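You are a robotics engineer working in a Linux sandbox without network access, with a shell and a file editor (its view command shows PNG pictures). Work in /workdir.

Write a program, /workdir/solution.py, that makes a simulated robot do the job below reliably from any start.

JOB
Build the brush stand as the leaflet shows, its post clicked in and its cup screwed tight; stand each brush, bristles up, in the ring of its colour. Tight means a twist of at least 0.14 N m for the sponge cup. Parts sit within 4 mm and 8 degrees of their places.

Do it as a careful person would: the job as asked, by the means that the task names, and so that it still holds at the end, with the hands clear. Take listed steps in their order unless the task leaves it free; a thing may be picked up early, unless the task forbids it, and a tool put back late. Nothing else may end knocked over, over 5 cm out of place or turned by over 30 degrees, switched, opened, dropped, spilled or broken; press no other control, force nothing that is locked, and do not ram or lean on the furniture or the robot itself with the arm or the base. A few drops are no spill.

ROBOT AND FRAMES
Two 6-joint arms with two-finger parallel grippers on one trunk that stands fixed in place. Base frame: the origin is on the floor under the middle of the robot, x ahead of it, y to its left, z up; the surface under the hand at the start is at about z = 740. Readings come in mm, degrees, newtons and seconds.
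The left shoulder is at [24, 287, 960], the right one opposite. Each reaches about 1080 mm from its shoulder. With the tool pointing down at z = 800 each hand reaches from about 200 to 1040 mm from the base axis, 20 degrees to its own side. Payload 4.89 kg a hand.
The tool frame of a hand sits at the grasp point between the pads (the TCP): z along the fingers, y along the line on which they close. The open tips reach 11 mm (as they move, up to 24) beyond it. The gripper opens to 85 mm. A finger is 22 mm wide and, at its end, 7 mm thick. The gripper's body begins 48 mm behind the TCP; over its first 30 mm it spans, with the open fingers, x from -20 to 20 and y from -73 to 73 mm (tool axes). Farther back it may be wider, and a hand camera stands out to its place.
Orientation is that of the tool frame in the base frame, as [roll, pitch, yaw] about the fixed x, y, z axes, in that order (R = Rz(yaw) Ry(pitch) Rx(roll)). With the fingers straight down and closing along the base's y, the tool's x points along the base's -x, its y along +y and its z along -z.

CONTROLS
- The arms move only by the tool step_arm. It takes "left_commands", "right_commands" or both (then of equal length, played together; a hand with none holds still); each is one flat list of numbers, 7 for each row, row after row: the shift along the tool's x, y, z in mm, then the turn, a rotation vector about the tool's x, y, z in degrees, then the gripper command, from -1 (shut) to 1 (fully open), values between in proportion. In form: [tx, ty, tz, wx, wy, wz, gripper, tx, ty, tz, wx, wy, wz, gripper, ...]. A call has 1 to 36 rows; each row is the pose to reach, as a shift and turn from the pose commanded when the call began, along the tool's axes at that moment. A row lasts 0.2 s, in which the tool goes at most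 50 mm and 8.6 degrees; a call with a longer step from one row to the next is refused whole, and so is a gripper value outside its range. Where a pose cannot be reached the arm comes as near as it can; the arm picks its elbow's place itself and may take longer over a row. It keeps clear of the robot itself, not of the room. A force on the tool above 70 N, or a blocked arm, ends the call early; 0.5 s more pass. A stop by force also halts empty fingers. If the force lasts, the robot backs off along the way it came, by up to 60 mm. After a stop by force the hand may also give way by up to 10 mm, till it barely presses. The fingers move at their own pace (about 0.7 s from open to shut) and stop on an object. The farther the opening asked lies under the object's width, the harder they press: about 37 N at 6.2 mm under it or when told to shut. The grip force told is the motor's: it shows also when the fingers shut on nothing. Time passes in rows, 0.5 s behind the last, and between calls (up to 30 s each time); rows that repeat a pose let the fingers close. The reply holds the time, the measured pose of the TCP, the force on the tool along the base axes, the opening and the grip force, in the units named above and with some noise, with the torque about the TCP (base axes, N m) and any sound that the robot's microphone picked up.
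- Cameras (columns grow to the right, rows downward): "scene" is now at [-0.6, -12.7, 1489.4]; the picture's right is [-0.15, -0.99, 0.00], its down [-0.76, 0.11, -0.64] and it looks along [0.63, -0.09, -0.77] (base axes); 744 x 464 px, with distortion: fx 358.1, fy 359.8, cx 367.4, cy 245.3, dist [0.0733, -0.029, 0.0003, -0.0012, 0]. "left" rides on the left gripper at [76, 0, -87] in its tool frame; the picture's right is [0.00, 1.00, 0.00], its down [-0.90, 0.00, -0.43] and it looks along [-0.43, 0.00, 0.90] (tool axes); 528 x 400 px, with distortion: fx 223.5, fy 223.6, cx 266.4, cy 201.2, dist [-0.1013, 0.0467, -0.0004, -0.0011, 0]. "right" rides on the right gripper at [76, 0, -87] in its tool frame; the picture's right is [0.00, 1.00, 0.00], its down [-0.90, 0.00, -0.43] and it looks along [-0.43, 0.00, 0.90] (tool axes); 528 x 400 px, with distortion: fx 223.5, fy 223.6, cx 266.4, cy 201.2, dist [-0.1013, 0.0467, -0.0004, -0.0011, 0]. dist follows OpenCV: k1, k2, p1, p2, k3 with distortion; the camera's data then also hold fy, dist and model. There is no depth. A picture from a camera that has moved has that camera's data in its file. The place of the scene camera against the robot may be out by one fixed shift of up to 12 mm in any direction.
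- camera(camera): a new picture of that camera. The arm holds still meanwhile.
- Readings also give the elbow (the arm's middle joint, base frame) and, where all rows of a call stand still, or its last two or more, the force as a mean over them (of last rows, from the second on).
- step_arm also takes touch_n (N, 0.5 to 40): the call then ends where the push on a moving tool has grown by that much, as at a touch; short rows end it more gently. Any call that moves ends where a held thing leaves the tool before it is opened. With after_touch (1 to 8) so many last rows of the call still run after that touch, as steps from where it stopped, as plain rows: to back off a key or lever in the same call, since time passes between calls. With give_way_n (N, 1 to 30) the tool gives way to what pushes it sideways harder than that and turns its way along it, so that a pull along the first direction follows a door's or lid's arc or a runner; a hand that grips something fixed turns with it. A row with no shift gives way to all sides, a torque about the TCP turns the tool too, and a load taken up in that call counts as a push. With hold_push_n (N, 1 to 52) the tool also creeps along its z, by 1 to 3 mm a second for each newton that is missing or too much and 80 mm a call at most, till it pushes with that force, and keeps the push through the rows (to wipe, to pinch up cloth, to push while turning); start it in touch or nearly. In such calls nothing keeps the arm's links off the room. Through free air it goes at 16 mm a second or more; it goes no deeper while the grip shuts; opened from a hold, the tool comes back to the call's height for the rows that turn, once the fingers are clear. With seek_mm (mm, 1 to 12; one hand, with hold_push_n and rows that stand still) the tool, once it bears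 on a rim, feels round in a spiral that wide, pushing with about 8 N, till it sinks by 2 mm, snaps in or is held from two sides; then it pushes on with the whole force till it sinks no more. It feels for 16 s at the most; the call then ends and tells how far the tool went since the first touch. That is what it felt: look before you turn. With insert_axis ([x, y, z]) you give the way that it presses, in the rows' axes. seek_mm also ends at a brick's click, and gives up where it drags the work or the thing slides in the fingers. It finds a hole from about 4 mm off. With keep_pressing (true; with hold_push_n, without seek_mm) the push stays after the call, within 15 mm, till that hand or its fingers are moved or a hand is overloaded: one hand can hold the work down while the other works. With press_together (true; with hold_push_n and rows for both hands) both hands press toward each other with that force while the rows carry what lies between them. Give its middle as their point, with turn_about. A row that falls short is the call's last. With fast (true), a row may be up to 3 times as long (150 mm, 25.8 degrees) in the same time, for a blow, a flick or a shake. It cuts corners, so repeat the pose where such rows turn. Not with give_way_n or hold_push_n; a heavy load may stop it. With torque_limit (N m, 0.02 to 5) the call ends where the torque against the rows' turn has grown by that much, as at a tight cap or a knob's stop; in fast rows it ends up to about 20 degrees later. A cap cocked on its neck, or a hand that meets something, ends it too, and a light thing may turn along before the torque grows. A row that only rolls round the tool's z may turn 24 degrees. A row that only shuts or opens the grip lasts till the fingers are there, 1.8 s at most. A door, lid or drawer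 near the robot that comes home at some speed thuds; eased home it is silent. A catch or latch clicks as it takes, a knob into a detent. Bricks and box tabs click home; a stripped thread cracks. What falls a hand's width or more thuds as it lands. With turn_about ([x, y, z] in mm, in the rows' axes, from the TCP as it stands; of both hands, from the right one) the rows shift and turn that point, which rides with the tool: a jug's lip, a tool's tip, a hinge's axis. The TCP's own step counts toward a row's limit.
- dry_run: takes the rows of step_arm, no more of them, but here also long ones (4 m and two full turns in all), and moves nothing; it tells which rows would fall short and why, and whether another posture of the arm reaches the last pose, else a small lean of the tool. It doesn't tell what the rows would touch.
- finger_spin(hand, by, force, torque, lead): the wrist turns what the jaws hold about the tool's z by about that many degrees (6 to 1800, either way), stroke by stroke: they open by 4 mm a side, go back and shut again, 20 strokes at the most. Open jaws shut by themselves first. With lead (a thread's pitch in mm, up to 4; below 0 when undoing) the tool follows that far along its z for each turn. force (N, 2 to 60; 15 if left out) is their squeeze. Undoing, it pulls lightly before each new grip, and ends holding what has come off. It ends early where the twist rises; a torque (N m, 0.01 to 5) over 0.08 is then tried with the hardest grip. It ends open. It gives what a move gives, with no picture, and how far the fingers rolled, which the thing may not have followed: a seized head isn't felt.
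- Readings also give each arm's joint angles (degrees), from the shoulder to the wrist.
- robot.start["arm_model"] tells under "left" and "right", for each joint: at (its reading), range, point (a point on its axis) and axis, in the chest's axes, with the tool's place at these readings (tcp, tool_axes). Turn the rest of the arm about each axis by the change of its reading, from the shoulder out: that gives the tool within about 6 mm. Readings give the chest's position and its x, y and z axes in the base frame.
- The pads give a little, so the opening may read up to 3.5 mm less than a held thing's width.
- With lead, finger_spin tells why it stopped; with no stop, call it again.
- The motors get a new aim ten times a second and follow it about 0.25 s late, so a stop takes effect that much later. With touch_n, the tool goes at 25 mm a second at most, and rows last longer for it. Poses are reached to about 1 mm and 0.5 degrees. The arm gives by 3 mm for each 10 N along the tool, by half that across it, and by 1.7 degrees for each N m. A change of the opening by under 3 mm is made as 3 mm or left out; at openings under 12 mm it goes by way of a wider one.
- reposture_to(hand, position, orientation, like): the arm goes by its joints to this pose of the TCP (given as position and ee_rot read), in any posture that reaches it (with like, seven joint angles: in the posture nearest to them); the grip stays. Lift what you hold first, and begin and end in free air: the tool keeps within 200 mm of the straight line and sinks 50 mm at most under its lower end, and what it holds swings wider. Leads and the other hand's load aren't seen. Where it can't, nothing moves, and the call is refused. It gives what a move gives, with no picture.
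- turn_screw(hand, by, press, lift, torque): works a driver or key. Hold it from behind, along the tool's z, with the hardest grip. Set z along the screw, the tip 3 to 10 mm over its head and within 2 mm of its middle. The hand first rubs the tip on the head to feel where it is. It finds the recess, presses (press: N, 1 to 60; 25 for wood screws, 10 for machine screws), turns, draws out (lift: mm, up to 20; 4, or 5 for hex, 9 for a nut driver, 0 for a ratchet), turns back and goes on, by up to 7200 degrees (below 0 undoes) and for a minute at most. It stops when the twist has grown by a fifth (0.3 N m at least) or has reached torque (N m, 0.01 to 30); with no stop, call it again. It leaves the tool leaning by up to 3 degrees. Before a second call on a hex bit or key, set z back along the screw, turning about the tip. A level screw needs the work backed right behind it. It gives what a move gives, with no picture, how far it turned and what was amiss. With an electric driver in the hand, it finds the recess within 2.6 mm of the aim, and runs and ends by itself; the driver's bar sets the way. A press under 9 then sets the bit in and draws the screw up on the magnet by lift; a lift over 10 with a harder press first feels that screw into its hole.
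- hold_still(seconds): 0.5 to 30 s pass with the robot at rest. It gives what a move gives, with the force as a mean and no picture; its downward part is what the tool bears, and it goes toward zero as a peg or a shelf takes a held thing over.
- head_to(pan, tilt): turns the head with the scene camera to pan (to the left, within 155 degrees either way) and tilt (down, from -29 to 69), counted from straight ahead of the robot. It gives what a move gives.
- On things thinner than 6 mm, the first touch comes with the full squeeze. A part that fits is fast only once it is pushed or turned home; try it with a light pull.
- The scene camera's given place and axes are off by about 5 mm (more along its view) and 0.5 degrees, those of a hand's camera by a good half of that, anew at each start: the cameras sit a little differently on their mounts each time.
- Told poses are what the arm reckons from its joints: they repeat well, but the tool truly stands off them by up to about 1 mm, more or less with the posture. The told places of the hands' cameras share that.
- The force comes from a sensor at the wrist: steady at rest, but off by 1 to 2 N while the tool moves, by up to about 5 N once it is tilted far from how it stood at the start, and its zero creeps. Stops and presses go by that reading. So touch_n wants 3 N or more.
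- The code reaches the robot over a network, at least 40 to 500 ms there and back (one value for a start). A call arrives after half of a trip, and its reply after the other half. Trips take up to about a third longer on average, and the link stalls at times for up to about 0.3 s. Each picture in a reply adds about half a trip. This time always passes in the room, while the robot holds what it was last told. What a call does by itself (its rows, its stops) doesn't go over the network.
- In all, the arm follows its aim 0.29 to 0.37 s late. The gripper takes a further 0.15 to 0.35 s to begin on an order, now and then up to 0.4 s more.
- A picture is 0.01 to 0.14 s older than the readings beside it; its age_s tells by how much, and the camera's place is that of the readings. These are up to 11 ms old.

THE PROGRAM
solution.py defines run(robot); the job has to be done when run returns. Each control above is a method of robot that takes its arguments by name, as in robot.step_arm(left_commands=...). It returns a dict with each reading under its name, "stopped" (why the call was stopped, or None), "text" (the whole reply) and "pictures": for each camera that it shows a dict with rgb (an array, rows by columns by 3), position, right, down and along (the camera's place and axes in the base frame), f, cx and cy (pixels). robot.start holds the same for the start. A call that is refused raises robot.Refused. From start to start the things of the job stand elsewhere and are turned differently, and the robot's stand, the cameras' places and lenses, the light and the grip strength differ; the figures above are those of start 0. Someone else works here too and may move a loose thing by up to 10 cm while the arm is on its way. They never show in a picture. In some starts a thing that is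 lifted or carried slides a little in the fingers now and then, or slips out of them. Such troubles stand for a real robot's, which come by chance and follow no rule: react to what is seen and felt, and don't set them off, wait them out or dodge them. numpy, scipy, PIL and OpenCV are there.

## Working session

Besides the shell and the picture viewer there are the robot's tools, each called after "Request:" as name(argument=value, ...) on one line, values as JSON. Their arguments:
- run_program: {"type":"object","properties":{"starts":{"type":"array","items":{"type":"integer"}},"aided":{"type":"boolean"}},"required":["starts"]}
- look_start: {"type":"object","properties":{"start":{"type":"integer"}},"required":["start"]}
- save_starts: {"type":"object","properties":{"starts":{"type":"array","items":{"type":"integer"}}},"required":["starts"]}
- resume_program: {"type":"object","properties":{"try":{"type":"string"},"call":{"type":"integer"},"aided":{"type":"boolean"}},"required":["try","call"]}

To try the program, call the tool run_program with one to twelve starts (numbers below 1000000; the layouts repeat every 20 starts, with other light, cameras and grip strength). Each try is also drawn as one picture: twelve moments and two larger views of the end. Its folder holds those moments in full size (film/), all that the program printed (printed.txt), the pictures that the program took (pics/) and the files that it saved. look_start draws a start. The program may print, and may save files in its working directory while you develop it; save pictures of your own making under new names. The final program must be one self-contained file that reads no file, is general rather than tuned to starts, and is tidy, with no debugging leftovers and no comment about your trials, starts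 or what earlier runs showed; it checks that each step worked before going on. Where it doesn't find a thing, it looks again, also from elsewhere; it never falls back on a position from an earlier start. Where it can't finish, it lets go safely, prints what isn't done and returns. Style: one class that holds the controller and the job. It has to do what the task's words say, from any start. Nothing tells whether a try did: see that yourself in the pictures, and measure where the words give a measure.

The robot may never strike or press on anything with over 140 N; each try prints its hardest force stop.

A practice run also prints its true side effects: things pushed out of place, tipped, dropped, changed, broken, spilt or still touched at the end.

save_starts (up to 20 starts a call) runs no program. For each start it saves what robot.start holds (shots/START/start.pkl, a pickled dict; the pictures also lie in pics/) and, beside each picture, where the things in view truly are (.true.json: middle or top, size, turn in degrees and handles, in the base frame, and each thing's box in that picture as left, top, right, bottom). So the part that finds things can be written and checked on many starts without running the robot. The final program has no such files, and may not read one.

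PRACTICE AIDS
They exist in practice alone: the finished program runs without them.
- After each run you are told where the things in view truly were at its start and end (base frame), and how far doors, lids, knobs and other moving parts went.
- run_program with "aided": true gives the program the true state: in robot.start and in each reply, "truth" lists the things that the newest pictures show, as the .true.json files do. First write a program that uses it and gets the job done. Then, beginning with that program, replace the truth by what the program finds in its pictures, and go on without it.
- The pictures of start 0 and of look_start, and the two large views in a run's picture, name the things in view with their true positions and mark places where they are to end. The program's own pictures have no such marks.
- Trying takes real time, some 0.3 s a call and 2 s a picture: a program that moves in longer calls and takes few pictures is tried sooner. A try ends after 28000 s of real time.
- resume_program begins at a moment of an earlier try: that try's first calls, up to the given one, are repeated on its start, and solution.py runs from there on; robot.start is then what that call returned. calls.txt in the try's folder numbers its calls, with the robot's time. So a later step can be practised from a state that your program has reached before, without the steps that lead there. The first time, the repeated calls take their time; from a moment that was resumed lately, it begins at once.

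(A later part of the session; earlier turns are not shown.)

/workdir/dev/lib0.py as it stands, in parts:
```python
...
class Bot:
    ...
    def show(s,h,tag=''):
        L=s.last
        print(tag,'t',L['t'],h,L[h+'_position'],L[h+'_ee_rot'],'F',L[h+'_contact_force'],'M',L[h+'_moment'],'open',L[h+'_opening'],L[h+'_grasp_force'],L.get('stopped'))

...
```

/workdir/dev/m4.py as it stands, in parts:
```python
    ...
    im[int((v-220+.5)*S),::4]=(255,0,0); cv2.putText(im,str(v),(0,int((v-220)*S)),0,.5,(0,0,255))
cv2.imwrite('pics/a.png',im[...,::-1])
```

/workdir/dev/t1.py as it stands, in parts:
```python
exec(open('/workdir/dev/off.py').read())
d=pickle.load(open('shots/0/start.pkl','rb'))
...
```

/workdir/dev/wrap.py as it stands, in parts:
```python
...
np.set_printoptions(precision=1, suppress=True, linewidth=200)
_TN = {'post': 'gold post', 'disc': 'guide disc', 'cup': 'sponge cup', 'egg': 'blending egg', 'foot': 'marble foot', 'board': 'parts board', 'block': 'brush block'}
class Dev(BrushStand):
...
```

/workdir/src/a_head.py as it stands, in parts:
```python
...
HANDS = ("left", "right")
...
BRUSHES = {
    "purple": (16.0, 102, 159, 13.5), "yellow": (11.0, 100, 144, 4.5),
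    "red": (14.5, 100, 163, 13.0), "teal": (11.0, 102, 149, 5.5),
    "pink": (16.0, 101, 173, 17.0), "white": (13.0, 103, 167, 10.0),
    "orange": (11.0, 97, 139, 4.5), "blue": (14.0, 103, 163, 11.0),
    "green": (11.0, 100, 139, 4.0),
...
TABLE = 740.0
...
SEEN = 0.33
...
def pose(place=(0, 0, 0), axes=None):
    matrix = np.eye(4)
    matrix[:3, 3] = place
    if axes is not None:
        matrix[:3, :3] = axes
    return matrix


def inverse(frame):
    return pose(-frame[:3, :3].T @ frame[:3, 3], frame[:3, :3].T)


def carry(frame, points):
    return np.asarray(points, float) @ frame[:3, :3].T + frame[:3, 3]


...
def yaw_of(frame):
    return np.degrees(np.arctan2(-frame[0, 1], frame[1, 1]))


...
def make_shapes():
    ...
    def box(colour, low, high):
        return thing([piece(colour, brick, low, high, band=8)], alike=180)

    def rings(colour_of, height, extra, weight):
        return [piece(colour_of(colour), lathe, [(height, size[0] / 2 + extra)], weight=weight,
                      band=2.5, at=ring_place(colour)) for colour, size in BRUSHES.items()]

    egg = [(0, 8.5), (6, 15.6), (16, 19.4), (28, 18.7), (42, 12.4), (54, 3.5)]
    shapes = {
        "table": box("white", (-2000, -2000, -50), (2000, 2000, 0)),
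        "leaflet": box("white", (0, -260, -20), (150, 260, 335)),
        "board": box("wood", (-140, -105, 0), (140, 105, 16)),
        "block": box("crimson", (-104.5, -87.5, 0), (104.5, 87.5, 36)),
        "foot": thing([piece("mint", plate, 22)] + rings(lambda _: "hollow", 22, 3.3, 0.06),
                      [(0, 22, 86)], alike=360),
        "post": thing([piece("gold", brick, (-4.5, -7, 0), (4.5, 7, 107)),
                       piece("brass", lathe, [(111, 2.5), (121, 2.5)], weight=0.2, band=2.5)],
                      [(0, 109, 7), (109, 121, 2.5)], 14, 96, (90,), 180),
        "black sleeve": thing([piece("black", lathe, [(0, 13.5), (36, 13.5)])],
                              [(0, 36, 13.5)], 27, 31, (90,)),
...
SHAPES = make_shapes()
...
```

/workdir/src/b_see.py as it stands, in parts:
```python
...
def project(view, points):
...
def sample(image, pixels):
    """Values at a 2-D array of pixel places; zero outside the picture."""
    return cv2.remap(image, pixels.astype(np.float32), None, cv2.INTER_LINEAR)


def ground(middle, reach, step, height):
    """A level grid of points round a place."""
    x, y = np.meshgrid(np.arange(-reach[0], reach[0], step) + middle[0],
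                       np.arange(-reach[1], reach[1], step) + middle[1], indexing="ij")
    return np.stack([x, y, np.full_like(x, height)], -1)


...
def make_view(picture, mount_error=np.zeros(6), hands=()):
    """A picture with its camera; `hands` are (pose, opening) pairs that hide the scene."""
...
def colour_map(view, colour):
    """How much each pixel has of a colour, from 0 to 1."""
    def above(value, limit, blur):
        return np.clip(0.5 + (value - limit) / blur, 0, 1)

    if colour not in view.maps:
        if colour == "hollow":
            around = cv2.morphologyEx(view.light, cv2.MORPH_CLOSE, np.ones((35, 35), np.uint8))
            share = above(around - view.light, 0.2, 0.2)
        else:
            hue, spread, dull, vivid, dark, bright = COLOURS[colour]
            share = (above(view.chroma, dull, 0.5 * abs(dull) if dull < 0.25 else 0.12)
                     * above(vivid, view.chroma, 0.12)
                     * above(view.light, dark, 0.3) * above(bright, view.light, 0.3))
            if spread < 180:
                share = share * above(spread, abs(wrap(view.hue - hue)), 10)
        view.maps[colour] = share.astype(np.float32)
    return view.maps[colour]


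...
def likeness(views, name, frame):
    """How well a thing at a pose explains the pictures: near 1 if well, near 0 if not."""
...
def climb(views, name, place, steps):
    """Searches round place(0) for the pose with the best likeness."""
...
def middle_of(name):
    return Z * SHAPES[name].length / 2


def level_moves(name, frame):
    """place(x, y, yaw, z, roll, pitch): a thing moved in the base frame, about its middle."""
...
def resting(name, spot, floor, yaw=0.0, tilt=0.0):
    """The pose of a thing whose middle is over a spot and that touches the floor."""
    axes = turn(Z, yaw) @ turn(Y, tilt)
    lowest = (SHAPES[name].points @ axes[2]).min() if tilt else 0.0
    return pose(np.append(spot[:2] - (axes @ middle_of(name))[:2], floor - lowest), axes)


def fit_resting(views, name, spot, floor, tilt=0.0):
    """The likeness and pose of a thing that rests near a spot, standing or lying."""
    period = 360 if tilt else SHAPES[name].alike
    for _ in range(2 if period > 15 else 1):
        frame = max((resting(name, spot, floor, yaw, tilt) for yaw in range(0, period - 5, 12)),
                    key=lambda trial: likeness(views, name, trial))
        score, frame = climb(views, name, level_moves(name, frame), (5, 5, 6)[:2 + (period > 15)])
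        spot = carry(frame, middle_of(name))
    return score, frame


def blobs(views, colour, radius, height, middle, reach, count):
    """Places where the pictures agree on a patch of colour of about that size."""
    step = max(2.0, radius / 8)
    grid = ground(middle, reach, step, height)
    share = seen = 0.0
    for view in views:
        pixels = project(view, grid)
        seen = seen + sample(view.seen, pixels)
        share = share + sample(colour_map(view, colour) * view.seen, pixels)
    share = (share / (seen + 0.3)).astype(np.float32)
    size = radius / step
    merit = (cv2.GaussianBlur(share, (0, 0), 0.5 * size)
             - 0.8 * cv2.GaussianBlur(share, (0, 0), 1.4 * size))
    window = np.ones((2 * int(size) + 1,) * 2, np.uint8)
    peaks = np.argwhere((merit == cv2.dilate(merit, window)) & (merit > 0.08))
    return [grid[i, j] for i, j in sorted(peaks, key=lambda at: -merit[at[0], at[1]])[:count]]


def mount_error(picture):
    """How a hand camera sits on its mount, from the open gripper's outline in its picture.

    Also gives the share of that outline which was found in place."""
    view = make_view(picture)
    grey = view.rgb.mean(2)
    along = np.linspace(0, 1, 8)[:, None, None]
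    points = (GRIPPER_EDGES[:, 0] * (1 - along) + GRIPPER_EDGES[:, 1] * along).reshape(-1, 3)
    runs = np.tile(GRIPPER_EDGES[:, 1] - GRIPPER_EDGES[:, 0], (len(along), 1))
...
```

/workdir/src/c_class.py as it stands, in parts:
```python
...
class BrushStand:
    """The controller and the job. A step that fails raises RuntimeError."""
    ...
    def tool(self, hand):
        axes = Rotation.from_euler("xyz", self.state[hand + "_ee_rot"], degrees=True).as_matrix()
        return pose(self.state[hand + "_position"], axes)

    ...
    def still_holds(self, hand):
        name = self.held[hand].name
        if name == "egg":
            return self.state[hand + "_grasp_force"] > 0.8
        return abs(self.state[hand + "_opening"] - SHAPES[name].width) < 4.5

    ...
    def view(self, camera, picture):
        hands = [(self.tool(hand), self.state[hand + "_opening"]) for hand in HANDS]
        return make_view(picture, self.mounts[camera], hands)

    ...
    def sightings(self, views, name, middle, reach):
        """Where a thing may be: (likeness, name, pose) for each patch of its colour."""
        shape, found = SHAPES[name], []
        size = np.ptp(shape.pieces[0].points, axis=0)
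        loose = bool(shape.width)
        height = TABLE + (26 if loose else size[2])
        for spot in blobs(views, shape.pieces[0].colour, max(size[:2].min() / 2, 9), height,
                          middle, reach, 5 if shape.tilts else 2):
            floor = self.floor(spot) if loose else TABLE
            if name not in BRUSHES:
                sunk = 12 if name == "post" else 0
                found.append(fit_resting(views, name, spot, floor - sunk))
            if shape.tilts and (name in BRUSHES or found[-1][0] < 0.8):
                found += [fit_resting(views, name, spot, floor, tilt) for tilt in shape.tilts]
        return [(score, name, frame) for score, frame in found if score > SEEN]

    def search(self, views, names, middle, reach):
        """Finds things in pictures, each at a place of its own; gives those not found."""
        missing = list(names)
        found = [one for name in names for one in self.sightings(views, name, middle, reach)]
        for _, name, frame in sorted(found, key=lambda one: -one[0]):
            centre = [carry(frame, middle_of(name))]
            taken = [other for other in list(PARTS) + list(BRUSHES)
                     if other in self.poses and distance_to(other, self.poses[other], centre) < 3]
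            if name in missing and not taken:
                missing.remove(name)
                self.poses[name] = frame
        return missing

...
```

```bash
cd /workdir && cat > dev/off.py <<'EOF'
import sys,pickle,json,time,glob,numpy as np,cv2
np.set_printoptions(precision=2,suppress=True,linewidth=170)
exec(open('/workdir/src/a_head.py').read()+open('/workdir/src/b_see.py').read()+open('/workdir/src/c_class.py').read())
def toolpose(r,h): return pose(r[h+'_position'],Rotation.from_euler('xyz',r[h+'_ee_rot'],degrees=True).as_matrix())
def hands(r): return [(toolpose(r,h),r[h+'_opening']) for h in HANDS]
def draw(view,items,S=2,mask=True,crop=None):
    im=view.rgb.copy()
    if mask: im[...,2]+=60*(1-view.seen)
    im=cv2.resize(np.clip(im,0,255).astype(np.uint8),None,fx=S,fy=S,interpolation=cv2.INTER_CUBIC)
    for n,T in items:
        if n in('table','leaflet') or carry(inverse(view.frame),carry(T,SHAPES[n].points))[:,2].min()<10: continue
        for p in SHAPES[n].pieces:
            h=cv2.convexHull(project(view,carry(T,p.points)))
            cv2.polylines(im,[((np.clip(h,-3000,3000)+.5)*S*16-8).astype(np.int32)],True,(0,255,255),1,cv2.LINE_AA,4)
    if crop is not None:
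        c=((project(view,crop[0])+.5)*S).astype(int); r=int(crop[1]*S); im=cv2.getRectSubPix(im,(2*r,2*r),(float(c[0]),float(c[1])))
    return im[::-1,::-1].copy() if view.rgb.shape[1]==528 else im
def sheet(ims,cols,f='pics/a.png'):
    h=max(i.shape[0] for i in ims);w=max(i.shape[1] for i in ims); W=np.zeros((h*((len(ims)+cols-1)//cols),w*cols,3),np.uint8)
    for k,i in enumerate(ims): W[k//cols*h:k//cols*h+i.shape[0],k%cols*w:k%cols*w+i.shape[1]]=i
    cv2.imwrite('/workdir/'+f,W[...,::-1])
def label(im,t):
    cv2.putText(im,t,(3,14),0,.45,(0,0,0),3); cv2.putText(im,t,(3,14),0,.45,(255,255,0),1); return im
def load(run,n):
    d=pickle.load(open(glob.glob(f'/workdir/runs/{run}*')[0]+'/v/%03d.pkl'%n,'rb')); d['pic']['rgb']=cv2.imdecode(d['pic']['rgb'],1)
    v=make_view(d['pic'],d['mount'],hands(d['read'])); v.d=d; return v
def items(v):
    return list(v.d['poses'].items())+[(x[0],toolpose(v.d['read'],h)@x[1]) for h,x in v.d['held'].items() if x]
TN = {'post': 'gold post', 'disc': 'guide disc', 'cup': 'sponge cup', 'egg': 'blending egg', 'foot': 'marble foot', 'board': 'parts board', 'block': 'brush block'}
def true_of(T,name):
    return next((t for t in T if t['name']==TN.get(name,name) or (name in BRUSHES and t['name'].startswith(name+' '))),None)
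def job_of(v):
    j=BrushStand(SimpleNamespace(start=v.d['read'])); j.poses=dict(v.d['poses']); j.done=list(v.d['done'])
    j.held={h:x and SimpleNamespace(name=x[0],frame=x[1]) for h,x in v.d['held'].items()}; return j
EOF
cat > dev/show.py <<'EOF'
# show.py RUN SCALE COLS n n n  (negative scale: no overlay)
exec(open('/workdir/dev/off.py').read())
S=float(sys.argv[2]); ims=[]
for a in sys.argv[4:]:
    run,n=(a.split(':') if ':' in a else (sys.argv[1],a)); v=load(run,int(n))
    ims.append(label(draw(v,items(v) if S>0 else [],S=abs(S),mask=S>0),f"{run}:{n} {v.d['tag']}"))
sheet(ims,int(sys.argv[3]))
EOF
cat > dev/t2.py <<'EOF'
exec(open('/workdir/dev/off.py').read())
ims=[]
for s in range(int(sys.argv[1]),int(sys.argv[2])):
    d=pickle.load(open(f'shots/{s}/start.pkl','rb')); j=BrushStand(SimpleNamespace(start=d)); t=time.time()
    v=j.view('scene',d['pictures']['scene']); out=[]
    for n in ('foot','board','block'):
        f=j.sightings([v],n,(580,0),(260,600)); f.sort(key=lambda o:-o[0])
        out.append(n+' '+' '.join('%.2f (%d,%d,%d)'%(q,T[0,3],T[1,3],yaw_of(T)) for q,_,T in f))
        if f: j.poses[n]=f[0][2]
    print(s,*[round(mount_error(d['pictures'][h])[1],2) for h in HANDS],' | '.join(out),'%.1f'%(time.time()-t))
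    ims.append(label(draw(v,j.poses.items(),S=1)[150:400,120:620].copy(),str(s)))
sheet(ims[:20],4)
EOF
python3 dev/t2.py 0 40
```

```text
0 0.91 0.9 foot 0.75 (571,-46,0) | board  | block 0.57 (561,-310,94) 0.6
1 0.79 0.93 foot 0.75 (560,0,0) | board 0.37 (490,230,107) | block 0.63 (507,-214,96) 0.5
2 0.9 0.91 foot 0.78 (521,5,0) | board 0.46 (464,273,23) | block 0.84 (509,-221,1) 0.5
3 0.85 0.88 foot 0.70 (682,-44,2) | board 0.53 (316,-161,0) 0.38 (319,-391,110) | block 0.39 (607,-294,80) 0.5
4 0.91 0.92 foot 0.63 (679,-61,1) | board 0.53 (318,-170,0) 0.52 (319,-414,12) | block 0.45 (614,-287,9) 0.6
5 0.87 0.91 foot 0.77 (514,-91,-1) | board 0.40 (462,618,1) 0.36 (558,126,99) | block 0.59 (488,-320,86) 0.5
6 0.91 0.8 foot 0.74 (585,-153,-2) | board 0.40 (577,586,91) | block 0.80 (575,-383,0) 0.5
7 0.91 0.85 foot 0.73 (620,60,0) | board 0.42 (309,230,2) 0.39 (309,-353,7) | block 0.50 (588,-192,76) 0.5
8 0.94 0.88 foot 0.76 (677,0,0) | board 0.49 (325,-403,103) | block 0.43 (614,-231,45) 0.5
9 0.94 0.89 foot 0.75 (526,-43,0) | board 0.41 (464,195,107) | block 0.79 (493,-280,-2) 0.5
10 0.9 0.88 foot 0.76 (515,-104,0) | board 0.44 (526,613,90) 0.39 (437,149,108) | block 0.50 (476,-328,76) 0.5
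11 0.84 0.8 foot 0.73 (680,-41,0) | board 0.53 (329,-434,101) 0.42 (319,-167,16) | block 0.40 (595,-286,57) 0.5
12 0.91 0.93 foot 0.77 (564,-60,1) | board 0.37 (321,583,60) | block 0.78 (531,-298,-1) 0.6
13 0.91 0.88 foot 0.74 (620,-48,0) | board 0.42 (313,-427,8) | block 0.60 (577,-283,99) 0.5
14 0.84 0.86 foot 0.74 (483,38,2) | board 0.38 (414,301,86) | block 0.79 (487,-201,-2) 0.5
15 0.84 0.73 foot 0.68 (603,-48,-1) | board 0.50 (540,199,106) 0.42 (320,577,49) | block 0.49 (524,-276,72) 0.5
16 0.91 0.88 foot 0.75 (581,-160,0) | board 0.34 (528,540,0) | block 0.79 (573,-398,-4) 0.5
17 0.91 0.88 foot 0.70 (471,70,2) | board 0.38 (311,307,2) | block 0.83 (474,-160,4) 0.6
18 0.74 0.73 foot 0.77 (575,-50,1) | board 0.40 (502,228,106) 0.34 (322,601,61) | block 0.43 (529,-285,59) 0.5
19 0.91 0.93 foot 0.74 (555,-41,0) | board 0.44 (508,204,82) | block 0.81 (540,-279,0) 0.5
20 0.86 0.91 foot 0.77 (566,-61,0) | board 0.48 (515,613,170) 0.33 (491,178,90) | block 0.57 (555,-312,96) 0.5
21 0.84 0.88 foot 0.68 (584,-11,0) | board 0.40 (515,232,84) | block 0.54 (536,-233,19) 0.6
22 0.82 0.91 foot 0.73 (525,-7,0) | board 0.40 (464,270,100) | block 0.76 (515,-235,3) 0.5
23 0.8 0.84 foot 0.75 (665,-59,0) | board 0.63 (321,140,8) 0.51 (319,-442,93) | block 0.76 (645,-314,1) 0.5
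24 0.8 0.85 foot 0.72 (673,-46,0) | board 0.56 (320,-162,0) 0.47 (324,-384,143) | block 0.43 (616,-269,1) 0.5
25 0.9 0.91 foot 0.74 (523,-103,0) | board  | block 0.56 (498,-351,84) 0.5
26 0.93 0.9 foot 0.70 (565,-150,0) | board 0.51 (498,523,6) 0.48 (479,504,27) | block 0.59 (544,-389,93) 0.6
27 0.88 0.76 foot 0.69 (630,53,2) | board 0.48 (319,-414,126) 0.44 (314,-102,2) | block 0.54 (610,-196,79) 0.5
28 0.84 0.83 foot 0.76 (671,0,-1) | board 0.44 (319,-361,5) | block 0.46 (605,-239,59) 0.5
29 0.91 0.88 foot 0.79 (509,-50,0) | board 0.48 (480,632,171) 0.37 (439,207,87) | block 0.80 (475,-289,0) 0.5
30 0.91 0.92 foot 0.69 (523,-103,0) | board 0.42 (445,155,108) | block 0.77 (509,-339,-5) 0.6
31 0.89 0.86 foot 0.78 (660,-48,1) | board 0.75 (320,-155,10) 0.49 (322,-438,94) | block 0.46 (580,-292,45) 0.5
32 0.88 0.88 foot 0.74 (559,-53,0) | board  | block 0.55 (499,-290,-3) 0.5
33 0.91 0.93 foot 0.77 (620,-49,0) | board 0.45 (319,-410,139) 0.42 (327,564,52) | block 0.59 (572,-283,94) 0.5
34 0.83 0.91 foot 0.76 (486,62,0) | board 0.37 (416,345,83) | block 0.77 (492,-177,-2) 0.5
35 0.91 0.91 foot 0.76 (576,-66,1) | board 0.38 (316,579,51) | block 0.56 (535,-304,94) 0.5
36 0.9 0.9 foot 0.72 (587,-154,0) | board 0.33 (503,111,84) | block 0.78 (581,-392,-3) 0.5
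37 0.91 0.86 foot 0.73 (478,52,0) | board 0.46 (382,298,73) | block 0.78 (483,-177,5) 0.5
38 0.92 0.87 foot 0.71 (583,-56,0) | board 0.37 (520,221,82) | block 0.45 (530,-292,57) 0.6
39 0.8 0.8 foot 0.78 (572,-40,0) | board 0.50 (517,182,110) | block 0.57 (548,-290,95) 0.5
```

```bash
cd /workdir && python3 - <<'EOF'
s=open('src/b_see.py').read()
a=s.index('def fit_resting('); b=s.index('def blobs(')
s=s[:a]+'''def fit_resting(views, name, spot, floor, tilt=0.0):
    """The likeness and pose of a thing that rests near a spot, standing or lying."""
    period = 360 if tilt else SHAPES[name].alike

    def fit(spot, yaws):
        frame = max((resting(name, spot, floor, yaw, tilt) for yaw in yaws),
                    key=lambda trial: likeness(views, name, trial))
        step = max(5, np.ptp(SHAPES[name].points, axis=0).max() / 12)
        return climb(views, name, level_moves(name, frame), (step, step, 6)[:2 + (period > 15)])

    score, frame = fit(spot, range(0, period - 5, 12))
    if period == 15:
        return score, frame
    spot, yaw = carry(frame, middle_of(name)), yaw_of(frame)
    return max(fit(spot, yaw + np.arange(-period / 4, period / 4, 10)),
               fit(spot, yaw + np.arange(period / 4, 3 * period / 4, 10)), key=lambda one: one[0])


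'''+s[b:]
s=s.replace('''        else:
            hue, spread,''','''        elif colour == "laden wood":
            share = np.max([colour_map(view, one) for one in ("wood", "black", "gold", "rose")], 0)
        else:
            hue, spread,''')
open('src/b_see.py','w').write(s)
s=open('src/a_head.py').read()
s=s.replace('box("wood",','box("laden wood",')
open('src/a_head.py','w').write(s)
EOF
python3 dev/t2.py 0 60 | cut -c1-150
```

```text
0 0.91 0.9 foot 0.75 (571,-47,0) | board 0.54 (538,206,-159) | block 0.78 (576,-293,-176) 0.7
1 0.79 0.93 foot 0.75 (560,0,0) | board 0.55 (559,-227,1) 0.54 (539,253,-159) | block 0.66 (512,-217,91) 0.6
2 0.9 0.91 foot 0.78 (521,6,0) | board 0.60 (528,-222,9) 0.59 (515,263,-179) | block 0.84 (510,-220,2) 0.6
3 0.85 0.88 foot 0.70 (683,-44,2) | board 0.53 (651,216,86) 0.45 (338,-401,88) | block 0.78 (667,-303,-179) 0.6
4 0.91 0.92 foot 0.63 (679,-61,0) | board 0.49 (329,-517,144) 0.39 (300,163,12) | block 0.85 (669,-287,0) 0.7
5 0.87 0.91 foot 0.77 (514,-91,0) | board 0.74 (511,147,8) 0.38 (506,618,-177) | block 0.78 (504,-335,175) 0.6
6 0.91 0.8 foot 0.74 (585,-153,-2) | board 0.85 (582,99,-174) 0.58 (600,-393,0) | block 0.80 (575,-383,-179) 0.6
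7 0.91 0.85 foot 0.73 (620,60,0) | board 0.75 (626,323,-168) 0.59 (640,-195,165) | block 0.74 (613,-184,166) 0.7
8 0.94 0.88 foot 0.76 (677,0,0) | board 0.79 (679,257,-3) 0.51 (318,-347,132) | block 0.57 (656,-232,86) 0.6
9 0.94 0.89 foot 0.75 (526,-43,0) | board 0.57 (512,-286,4) 0.54 (490,208,15) | block 0.78 (492,-280,-2) 0.6
10 0.9 0.88 foot 0.76 (515,-104,0) | board 0.84 (524,153,-179) 0.40 (527,618,91) | block 0.49 (472,-326,20) 0.6
11 0.84 0.8 foot 0.73 (680,-40,0) | board 0.48 (342,-448,104) 0.36 (313,-198,3) | block 0.77 (650,-295,-179) 0.7
12 0.91 0.93 foot 0.77 (564,-60,0) | board 0.65 (542,193,16) 0.40 (301,556,63) | block 0.79 (534,-299,176) 0.6
13 0.91 0.88 foot 0.74 (620,-48,1) | board 0.53 (570,200,24) | block 0.80 (596,-290,-172) 0.6
14 0.84 0.86 foot 0.74 (483,37,2) | board 0.60 (496,-216,173) 0.52 (450,309,67) | block 0.79 (487,-201,-3) 0.6
15 0.84 0.73 foot 0.68 (603,-48,0) | board 0.59 (556,222,70) 0.41 (316,543,54) | block 0.89 (572,-279,-179) 0.7
16 0.91 0.88 foot 0.75 (581,-159,0) | board 0.92 (583,107,4) 0.57 (586,-406,-4) | block 0.79 (572,-397,175) 0.6
17 0.91 0.88 foot 0.70 (471,70,2) | board 0.55 (499,-172,0) 0.53 (396,337,81) | block 0.84 (476,-159,6) 0.6
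18 0.74 0.73 foot 0.77 (574,-50,0) | board 0.63 (578,235,-167) 0.57 (602,-299,4) | block 0.75 (577,-296,171) 0.6
19 0.91 0.93 foot 0.74 (555,-41,-1) | board 0.59 (550,-278,29) 0.54 (538,199,-151) | block 0.82 (546,-273,2) 0.7
20 0.86 0.91 foot 0.77 (566,-61,0) | board 0.84 (564,168,-179) 0.51 (509,624,175) | block 0.78 (569,-309,-177) 0.6
21 0.84 0.88 foot 0.68 (584,-11,0) | board 0.70 (592,233,4) 0.56 (561,-247,-3) | block 0.87 (556,-242,5) 0.6
22 0.82 0.91 foot 0.73 (525,-7,0) | board 0.57 (497,267,96) 0.54 (532,-236,8) | block 0.76 (515,-235,1) 0.6
23 0.8 0.84 foot 0.75 (665,-59,0) | board 0.59 (656,165,164) 0.47 (321,-422,91) | block 0.78 (650,-315,-179) 0.7
24 0.8 0.85 foot 0.73 (672,-47,0) | board 0.45 (310,-338,-8) 0.42 (317,149,2) | block 0.76 (668,-270,179) 0.6
25 0.9 0.91 foot 0.68 (523,-103,-119) | board 0.52 (489,112,157) | block 0.77 (515,-345,174) 0.6
26 0.93 0.9 foot 0.70 (566,-150,0) | board 0.62 (590,-393,0) 0.60 (526,98,-173) | block 0.81 (562,-380,-178) 0.6
27 0.88 0.76 foot 0.69 (630,53,2) | board 0.55 (590,303,101) 0.51 (282,-393,87) | block 0.72 (628,-194,167) 0.7
28 0.84 0.83 foot 0.76 (671,0,-2) | board 0.76 (662,259,175) 0.45 (329,-533,100) | block 0.46 (605,-239,59) 0.6
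29 0.91 0.88 foot 0.79 (509,-50,0) | board 0.63 (498,-288,2) 0.58 (486,214,19) | block 0.80 (475,-288,0) 0.6
30 0.91 0.92 foot 0.69 (523,-103,0) | board 0.57 (484,141,95) | block 0.77 (509,-339,174) 0.6
31 0.89 0.86 foot 0.78 (660,-49,0) | board 0.63 (291,-162,-4) 0.57 (332,-427,131) | block 0.58 (616,-304,98) 0.7
32 0.88 0.88 foot 0.75 (559,-53,2) | board 0.87 (566,178,179) 0.55 (549,-300,-3) | block 0.78 (526,-290,-3) 0.6
33 0.91 0.93 foot 0.77 (620,-49,0) | board 0.83 (626,175,174) 0.36 (328,557,59) | block 0.80 (590,-288,-173) 0.6
34 0.83 0.91 foot 0.76 (486,62,0) | board 0.59 (459,343,74) 0.55 (499,-173,16) | block 0.76 (490,-177,-2) 0.6
35 0.91 0.91 foot 0.76 (576,-66,0) | board 0.60 (546,183,-177) | block 0.64 (548,-290,174) 0.7
36 0.9 0.9 foot 0.72 (587,-154,0) | board 0.89 (588,112,-174) 0.61 (604,-395,-179) | block 0.78 (581,-392,-3) 0.6
37 0.91 0.86 foot 0.73 (478,53,0) | board 0.60 (498,-176,10) 0.57 (443,312,86) | block 0.80 (483,-175,5) 0.6
38 0.92 0.87 foot 0.71 (583,-56,0) | board 0.58 (547,216,98) 0.52 (473,689,91) | block 0.76 (579,-303,172) 0.6
39 0.8 0.8 foot 0.78 (572,-40,0) | board 0.59 (589,-281,5) 0.54 (517,213,27) | block 0.79 (564,-280,-176) 0.7
40 0.88 0.9 foot 0.77 (588,-54,0) | board 0.59 (613,-307,11) 0.54 (543,204,57) | block 0.81 (589,-303,-175) 0.6
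41 0.91 0.93 foot 0.72 (566,11,-1) | board 0.85 (573,243,179) 0.59 (560,-231,1) | block 0.79 (533,-215,-171) 0.6
42 0.91 0.84 foot 0.73 (535,8,1) | board 0.62 (537,-214,20) 0.58 (519,289,-161) | block 0.87 (527,-219,-174) 0.6
43 0.77 0.9 foot 0.74 (673,-54,0) | board 0.56 (335,-446,125) 0.54 (641,183,176) | block 0.87 (657,-312,-178) 0.7
44 0.91 0.78 foot 0.74 (670,-50,0) | board 0.55 (621,196,89) 0.45 (322,-418,97) | block 0.78 (660,-274,-179) 0.6
45 0.8 0.91 foot 0.77 (501,-85,0) | board 0.72 (496,150,9) 0.48 (415,614,2) | block 0.79 (495,-327,-6) 0.6
46 0.91 0.8 foot 0.78 (580,-158,0) | board 0.54 (532,94,102) 0.52 (598,-403,1) | block 0.82 (574,-388,-178) 0.6
47 0.93 0.84 foot 0.69 (644,48,1) | board 0.60 (628,325,-160) 0.51 (287,-543,86) | block 0.74 (639,-197,166) 0.7
48 0.9 0.88 foot 0.71 (671,7,-2) | board 0.79 (673,265,-2) 0.42 (367,-555,122) | block 0.76 (673,-240,-179) 0.7
49 0.88 0.79 foot 0.75 (515,-53,0) | board 0.52 (492,174,-15) 0.41 (477,688,130) | block 0.84 (481,-291,0) 0.6
50 0.89 0.88 foot 0.73 (528,-105,-2) | board 0.54 (499,152,92) 0.34 (514,605,2) | block 0.80 (511,-341,174) 0.7
51 0.71 0.85 foot 0.70 (686,-49,-1) | board 0.56 (300,-172,-173) 0.52 (341,-432,142) | block 0.80 (652,-304,0) 0.7
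52 0.8 0.93 foot 0.75 (584,-42,1) | board 0.55 (542,199,96) | block 0.77 (553,-278,-4) 0.6
53 0.9 0.77 foot 0.70 (639,-46,-1) | board 0.61 (597,210,17) 0.42 (296,-466,96) | block 0.79 (609,-290,-173) 0.6
54 0.86 0.84 foot 0.76 (477,61,0) | board 0.63 (510,-191,-7) 0.61 (450,312,168) | block 0.78 (481,-178,-2) 0.7
55 0.88 0.74 foot 0.76 (566,-50,0) | board 0.56 (509,221,66) 0.41 (260,573,22) | block 0.59 (524,-278,87) 0.6
56 0.9 0.8 foot 0.70 (573,-163,2) | board 0.60 (587,-411,0) 0.51 (552,76,159) | block 0.79 (564,-399,175) 0.6
57 0.79 0.8 foot 0.77 (466,43,0) | board 0.54 (421,289,84) 0.49 (487,-192,-10) | block 0.80 (472,-180,3) 0.6
58 0.91 0.92 foot 0.75 (575,-46,1) | board 0.79 (575,222,-174) | block 0.83 (577,-288,-8) 0.7
59 0.89 0.93 foot 0.71 (586,-50,1) | board 0.61 (612,-296,8) 0.55 (581,196,-163) | block 0.78 (577,-290,-178) 0.6
```

View /workdir/pics/a.png

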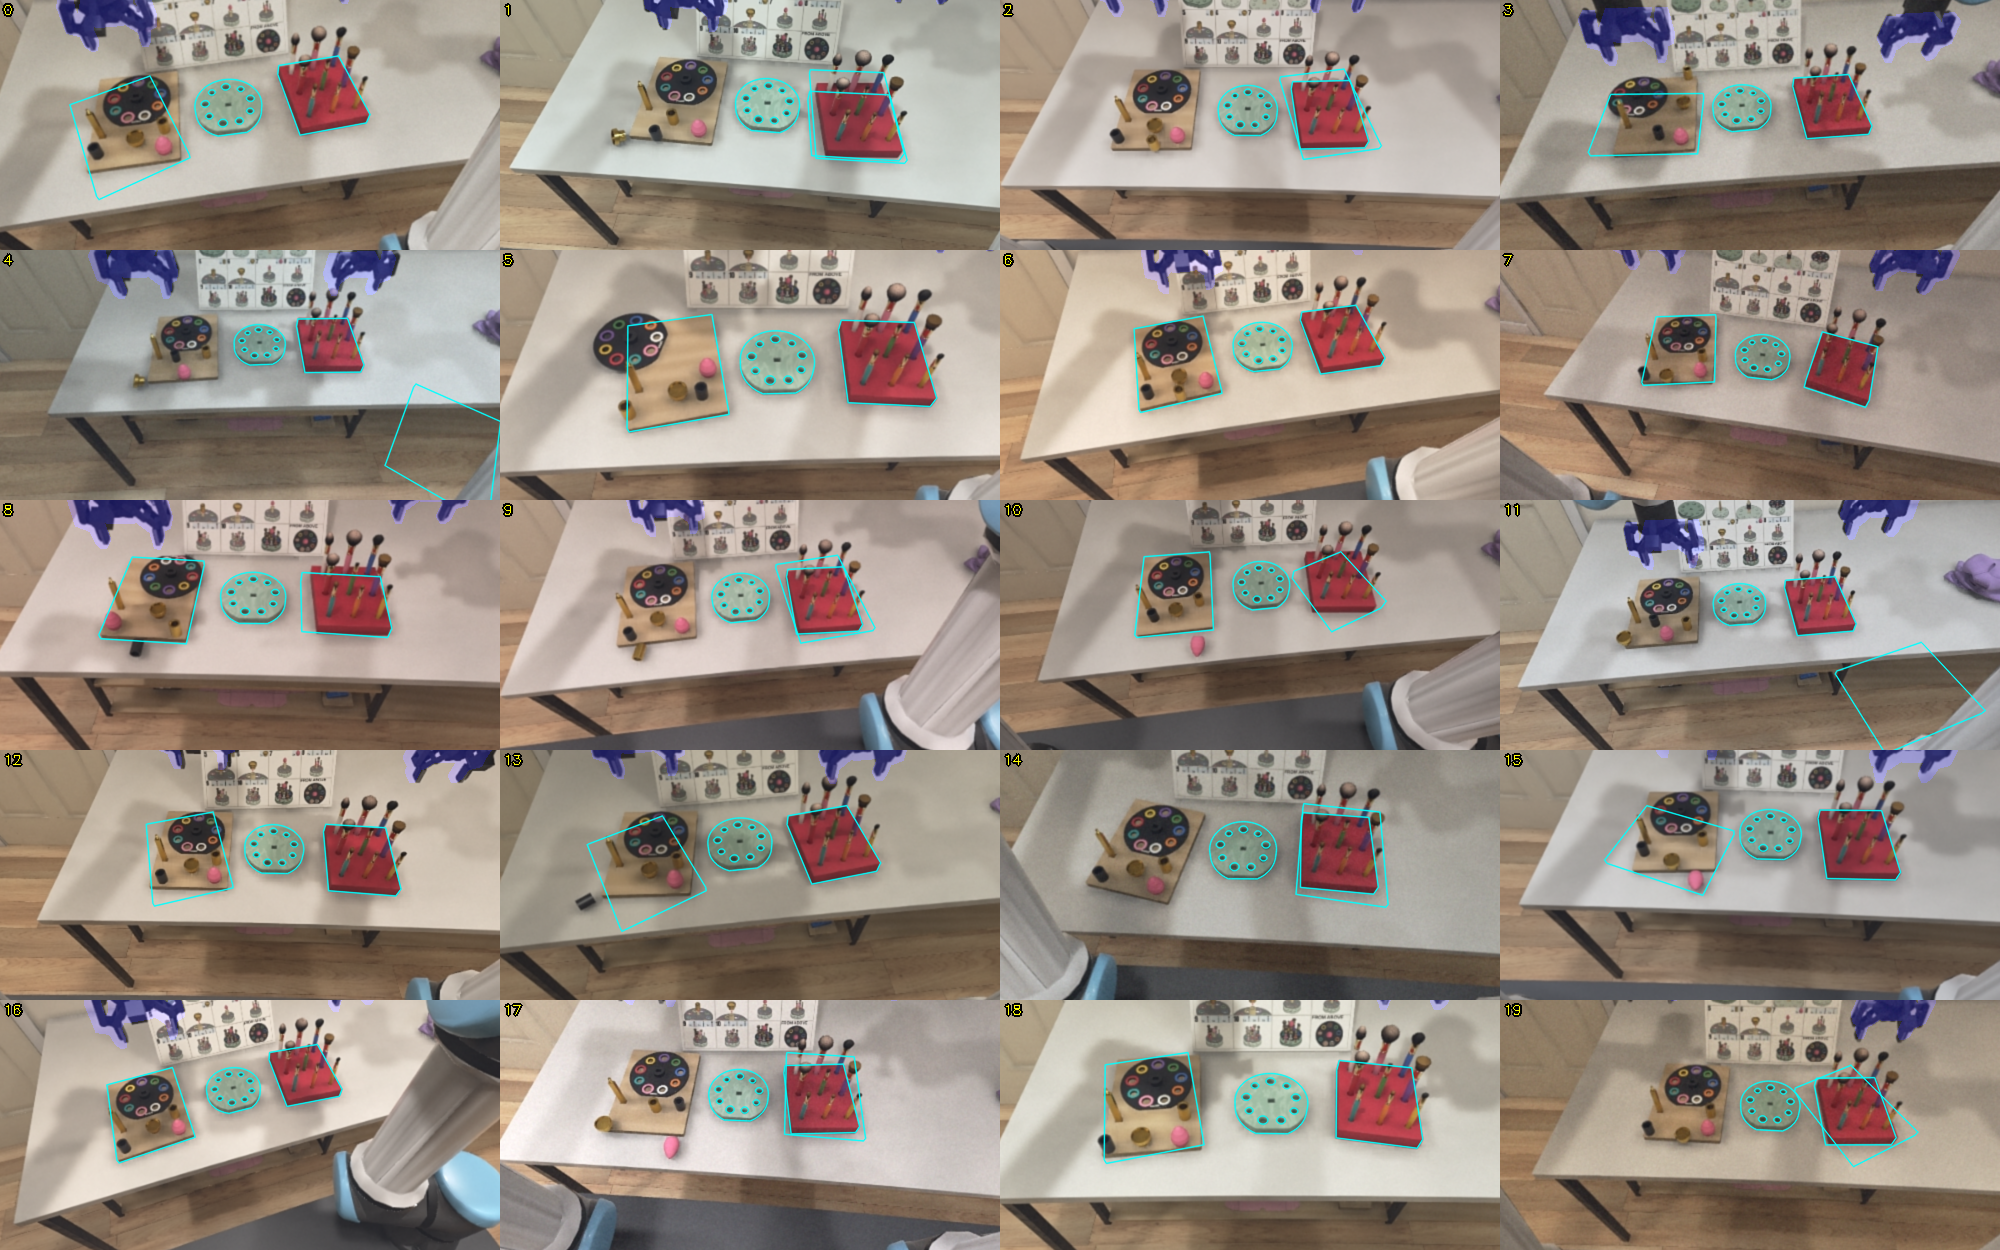

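```bash
cd /workdir && python3 - <<'EOF'
s=open('src/b_see.py').read()
a=s.index('def fit_resting('); b=s.index('def mount_error(')
s=s[:a]+'''def yaws_of(name, tilt):
    return range(0, (360 if tilt else SHAPES[name].alike) - 5, 12)


def fit_resting(views, name, spot, floor, tilt=0.0):
    """The likeness and pose of a thing that rests near a spot, standing or lying."""
    yaws = yaws_of(name, tilt)
    turns = len(yaws) > 1
    for _ in range(1 + turns):
        frame = max((resting(name, spot, floor, yaw, tilt) for yaw in yaws),
                    key=lambda trial: likeness(views, name, trial))
        score, frame = climb(views, name, level_moves(name, frame), (5, 5, 6)[:2 + turns])
        spot = carry(frame, middle_of(name))
    return score, frame


def patches(views, name, tilt, height, middle, reach):
    """Spots where the pictures, seen from above, agree on a thing's colour and outline."""
    main = SHAPES[name].pieces[0]
    width = np.ptp(main.points, axis=0)[:2].min()
    step = max(2.0, width / 35)
    grid = ground(middle, reach, step, height)
    share = seen = merit = 0.0
    for view in views:
        pixels = project(view, grid)
        seen = seen + sample(view.seen, pixels)
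        share = share + sample(colour_map(view, main.colour) * view.seen, pixels)
    share = (share / (seen + 0.3)).astype(np.float32)
    for yaw in yaws_of(name, tilt):
        outline = carry(resting(name, np.zeros(2), 0, yaw, tilt), main.points)[:, 1::-1] / step
        half = int(abs(outline).max()) + 7
        inside = np.zeros((2 * half + 1,) * 2, np.float32)
        cv2.fillConvexPoly(inside, cv2.convexHull((outline + half).round().astype(np.int32)), 1)
        band = cv2.dilate(inside, cv2.getStructuringElement(cv2.MORPH_ELLIPSE, (11, 11))) - inside
        merit = np.maximum(merit, cv2.filter2D(share, -1, inside / inside.sum() - band / band.sum(),
                                               borderType=cv2.BORDER_CONSTANT))
    window = np.ones((2 * int(max(width, 30) / step / 2) + 1,) * 2, np.uint8)
    peaks = np.argwhere((merit == cv2.dilate(merit, window)) & (merit > max(0.12, merit.max() / 3)))
    return [grid[i, j] for i, j in sorted(peaks, key=lambda at: -merit[at[0], at[1]])[:4]]


'''+s[b:]
s=s.replace('("wood", "black", "gold", "rose")','("wood", "black", "gold")')
open('src/b_see.py','w').write(s)
s=open('src/c_class.py').read()
a=s.index('        shape, found = SHAPES[name], []'); b=s.index('    def search(')
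s=s[:a]+'''        shape, found = SHAPES[name], []
        loose = bool(shape.width)
        for tilt in (0,) * (name not in BRUSHES) + shape.tilts:
            height = TABLE + ((16 if tilt else 26) if loose else shape.length)
            for spot in patches(views, name, tilt, height, middle, reach):
                floor = self.floor(spot) if loose else TABLE
                sunk = 12 if name == "post" and not tilt else 0
                found.append(fit_resting(views, name, spot, floor - sunk, tilt))
        return [(score, name, frame) for score, frame in found if score > SEEN]

'''+s[b:]
open('src/c_class.py','w').write(s)
EOF
python3 dev/t2.py 0 60 | cut -c1-170 | sed 's/foot//;s/board//;s/block//'
```

```text
0 0.91 0.9  0.75 (571,-46,0) |  0.79 (577,184,0) |  0.78 (576,-293,3) 0.8
1 0.79 0.93  0.75 (560,0,0) |  0.80 (568,234,0) |  0.91 (532,-226,6) 0.6
2 0.9 0.91  0.78 (521,5,0) |  0.77 (533,264,0) |  0.84 (510,-220,1) 0.6
3 0.85 0.88  0.70 (682,-44,2) |  0.69 (680,194,-2) 0.49 (369,-446,111) |  0.78 (668,-302,0) 0.7
4 0.91 0.92  0.63 (679,-61,1) |  0.77 (681,186,2) 0.36 (372,-467,68) |  0.60 (650,-278,84) 0.7
5 0.87 0.91  0.77 (514,-91,0) |  0.72 (512,147,8) 0.41 (447,618,1) |  0.59 (489,-320,86) 0.6
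6 0.91 0.8  0.73 (585,-153,-2) |  0.81 (582,99,5) |  0.80 (575,-383,0) 0.7
7 0.91 0.85  0.73 (620,60,0) |  0.72 (616,319,7) |  0.74 (613,-184,166) 0.7
8 0.94 0.88  0.76 (677,0,0) |  0.77 (677,257,-2) 0.46 (371,-387,59) |  0.80 (674,-246,0) 0.7
9 0.94 0.89  0.75 (526,-43,0) |  0.73 (538,199,1) |  0.79 (493,-279,-2) 0.6
10 0.9 0.88  0.76 (515,-104,0) |  0.85 (517,152,0) 0.42 (442,587,0) |  0.64 (490,-330,84) 0.6
11 0.84 0.8  0.73 (680,-41,0) |  0.74 (684,197,0) 0.37 (363,-446,29) |  0.77 (650,-294,0) 0.7
12 0.91 0.93  0.77 (564,-60,0) |  0.81 (566,172,0) |  0.78 (531,-298,-1) 0.6
13 0.91 0.88  0.74 (621,-48,1) |  0.79 (624,179,-3) 0.54 (284,-439,90) |  0.80 (595,-290,7) 0.6
14 0.84 0.86  0.74 (481,37,0) |  0.80 (484,280,169) |  0.79 (487,-201,-3) 0.6
15 0.84 0.73  0.68 (603,-48,0) |  0.83 (617,211,3) |  0.88 (572,-278,0) 0.7
16 0.91 0.88  0.75 (581,-159,0) |  0.89 (584,107,4) |  0.57 (557,-385,86) 0.6
17 0.91 0.88  0.69 (469,69,-1) |  0.75 (471,311,1) |  0.84 (476,-158,6) 0.6
18 0.74 0.73  0.77 (574,-50,1) |  0.77 (582,223,5) |  0.55 (555,-287,73) 0.6
19 0.91 0.93  0.74 (555,-41,0) |  0.76 (570,194,0) |  0.70 (532,-279,0) 0.7
20 0.86 0.91  0.77 (566,-61,0) |  0.80 (566,169,0) 0.55 (477,631,0) |  0.57 (553,-295,95) 0.6
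21 0.84 0.88  0.68 (584,-11,0) |  0.77 (594,224,0) |  0.87 (556,-241,5) 0.6
22 0.82 0.91  0.73 (525,-7,0) |  0.79 (538,252,0) |  0.76 (515,-236,1) 0.6
23 0.8 0.84  0.75 (665,-59,0) |  0.77 (666,178,-1) 0.47 (330,-450,95) 0.36 (352,178,0) 0.34 (388,467,87) |  0.79 (650,-315,0) 0.8
24 0.8 0.85  0.73 (672,-47,0) |  0.73 (682,196,3) 0.38 (377,-356,53) |  0.76 (668,-270,-1) 0.6
25 0.9 0.91  0.74 (522,-103,0) |  0.71 (519,133,9) 0.46 (425,591,50) |  0.58 (499,-335,86) 0.6
26 0.93 0.9  0.70 (565,-150,0) |  0.87 (564,102,6) 0.47 (471,522,36) |  0.81 (562,-380,1) 0.6
27 0.88 0.76  0.69 (630,53,0) |  0.75 (626,315,9) 0.36 (342,-406,66) |  0.72 (628,-194,166) 0.7
28 0.84 0.83  0.76 (671,0,-1) |  0.68 (671,259,6) |  0.63 (648,-238,83) 0.6
29 0.91 0.88  0.79 (509,-50,0) |  0.75 (517,192,1) |  0.80 (476,-289,0) 0.6
30 0.91 0.92  0.69 (523,-103,0) |  0.80 (527,157,1) |  0.77 (510,-339,-4) 0.6
31 0.89 0.86  0.78 (660,-49,0) |  0.73 (662,189,7) 0.58 (366,-459,125) |  0.81 (629,-302,1) 0.8
32 0.88 0.88  0.74 (559,-53,2) |  0.84 (565,178,0) |  0.78 (526,-290,-3) 0.6
33 0.91 0.93  0.77 (620,-49,0) |  0.79 (626,175,-5) 0.37 (477,745,38) |  0.59 (572,-275,94) 0.6
34 0.83 0.91  0.76 (486,62,0) |  0.78 (488,307,168) |  0.77 (492,-177,-2) 0.6
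35 0.91 0.91  0.76 (576,-66,1) |  0.82 (591,184,2) |  0.78 (553,-295,1) 0.8
36 0.9 0.9  0.72 (588,-154,0) |  0.85 (590,112,5) |  0.78 (581,-392,-3) 0.6
37 0.91 0.86  0.73 (478,52,0) |  0.76 (482,294,0) |  0.80 (483,-176,5) 0.6
38 0.92 0.87  0.71 (583,-56,0) |  0.69 (593,220,4) |  0.78 (581,-304,171) 0.6
39 0.8 0.8  0.78 (572,-39,0) |  0.78 (587,197,-1) |  0.79 (564,-279,3) 0.7
40 0.88 0.9  0.77 (588,-54,-1) |  0.82 (589,178,0) |  0.58 (572,-291,93) 0.6
41 0.91 0.93  0.72 (566,11,-2) |  0.79 (573,243,0) |  0.87 (538,-215,5) 0.6
42 0.91 0.84  0.73 (535,8,1) |  0.77 (543,268,2) |  0.79 (519,-219,1) 0.6
43 0.77 0.9  0.74 (673,-54,0) |  0.79 (673,186,0) 0.62 (353,-453,120) 0.40 (366,-254,125) |  0.87 (658,-312,1) 0.8
44 0.91 0.78  0.74 (670,-50,0) |  0.77 (667,195,5) 0.37 (372,-416,59) 0.34 (321,498,118) |  0.79 (662,-275,-1) 0.7
45 0.8 0.91  0.77 (501,-85,0) |  0.69 (494,151,9) 0.51 (477,616,179) |  0.79 (495,-328,-6) 0.6
46 0.91 0.8  0.78 (580,-158,0) |  0.60 (574,94,3) |  0.59 (558,-375,91) 0.7
47 0.93 0.84  0.69 (644,49,0) |  0.77 (646,311,8) 0.45 (334,368,72) 0.40 (306,-408,165) |  0.54 (622,-193,74) 0.7
48 0.9 0.88  0.70 (674,7,3) |  0.72 (661,265,0) |  0.76 (673,-241,0) 0.7
49 0.88 0.79  0.75 (515,-54,0) |  0.76 (530,189,3) 0.45 (440,649,0) |  0.84 (480,-292,0) 0.6
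50 0.89 0.88  0.73 (528,-105,-2) |  0.77 (540,158,0) 0.39 (424,606,0) |  0.79 (510,-341,174) 0.7
51 0.71 0.85  0.70 (686,-48,0) |  0.68 (684,191,0) 0.51 (377,-445,135) |  0.56 (630,-291,95) 0.6
52 0.8 0.93  0.75 (585,-42,0) |  0.79 (591,189,0) |  0.77 (553,-279,-4) 0.6
53 0.9 0.77  0.70 (639,-46,0) |  0.81 (639,185,-4) 0.34 (278,356,22) 0.33 (356,-404,12) |  0.59 (589,-284,100) 0.6
54 0.86 0.84  0.76 (477,61,0) |  0.86 (481,306,168) |  0.79 (482,-178,-2) 0.7
55 0.88 0.74  0.76 (566,-50,0) |  0.81 (573,206,3) |  0.83 (543,-282,0) 0.6
56 0.9 0.8  0.70 (573,-163,2) |  0.77 (576,101,3) 0.38 (446,545,84) |  0.79 (564,-400,-4) 0.7
57 0.79 0.8  0.77 (466,43,0) |  0.78 (474,280,0) |  0.75 (465,-180,4) 0.6
58 0.91 0.92  0.75 (575,-46,1) |  0.76 (583,223,5) |  0.83 (577,-288,-8) 0.7
59 0.89 0.93  0.71 (585,-50,0) |  0.78 (601,185,0) |  0.78 (577,-290,2) 0.6
```

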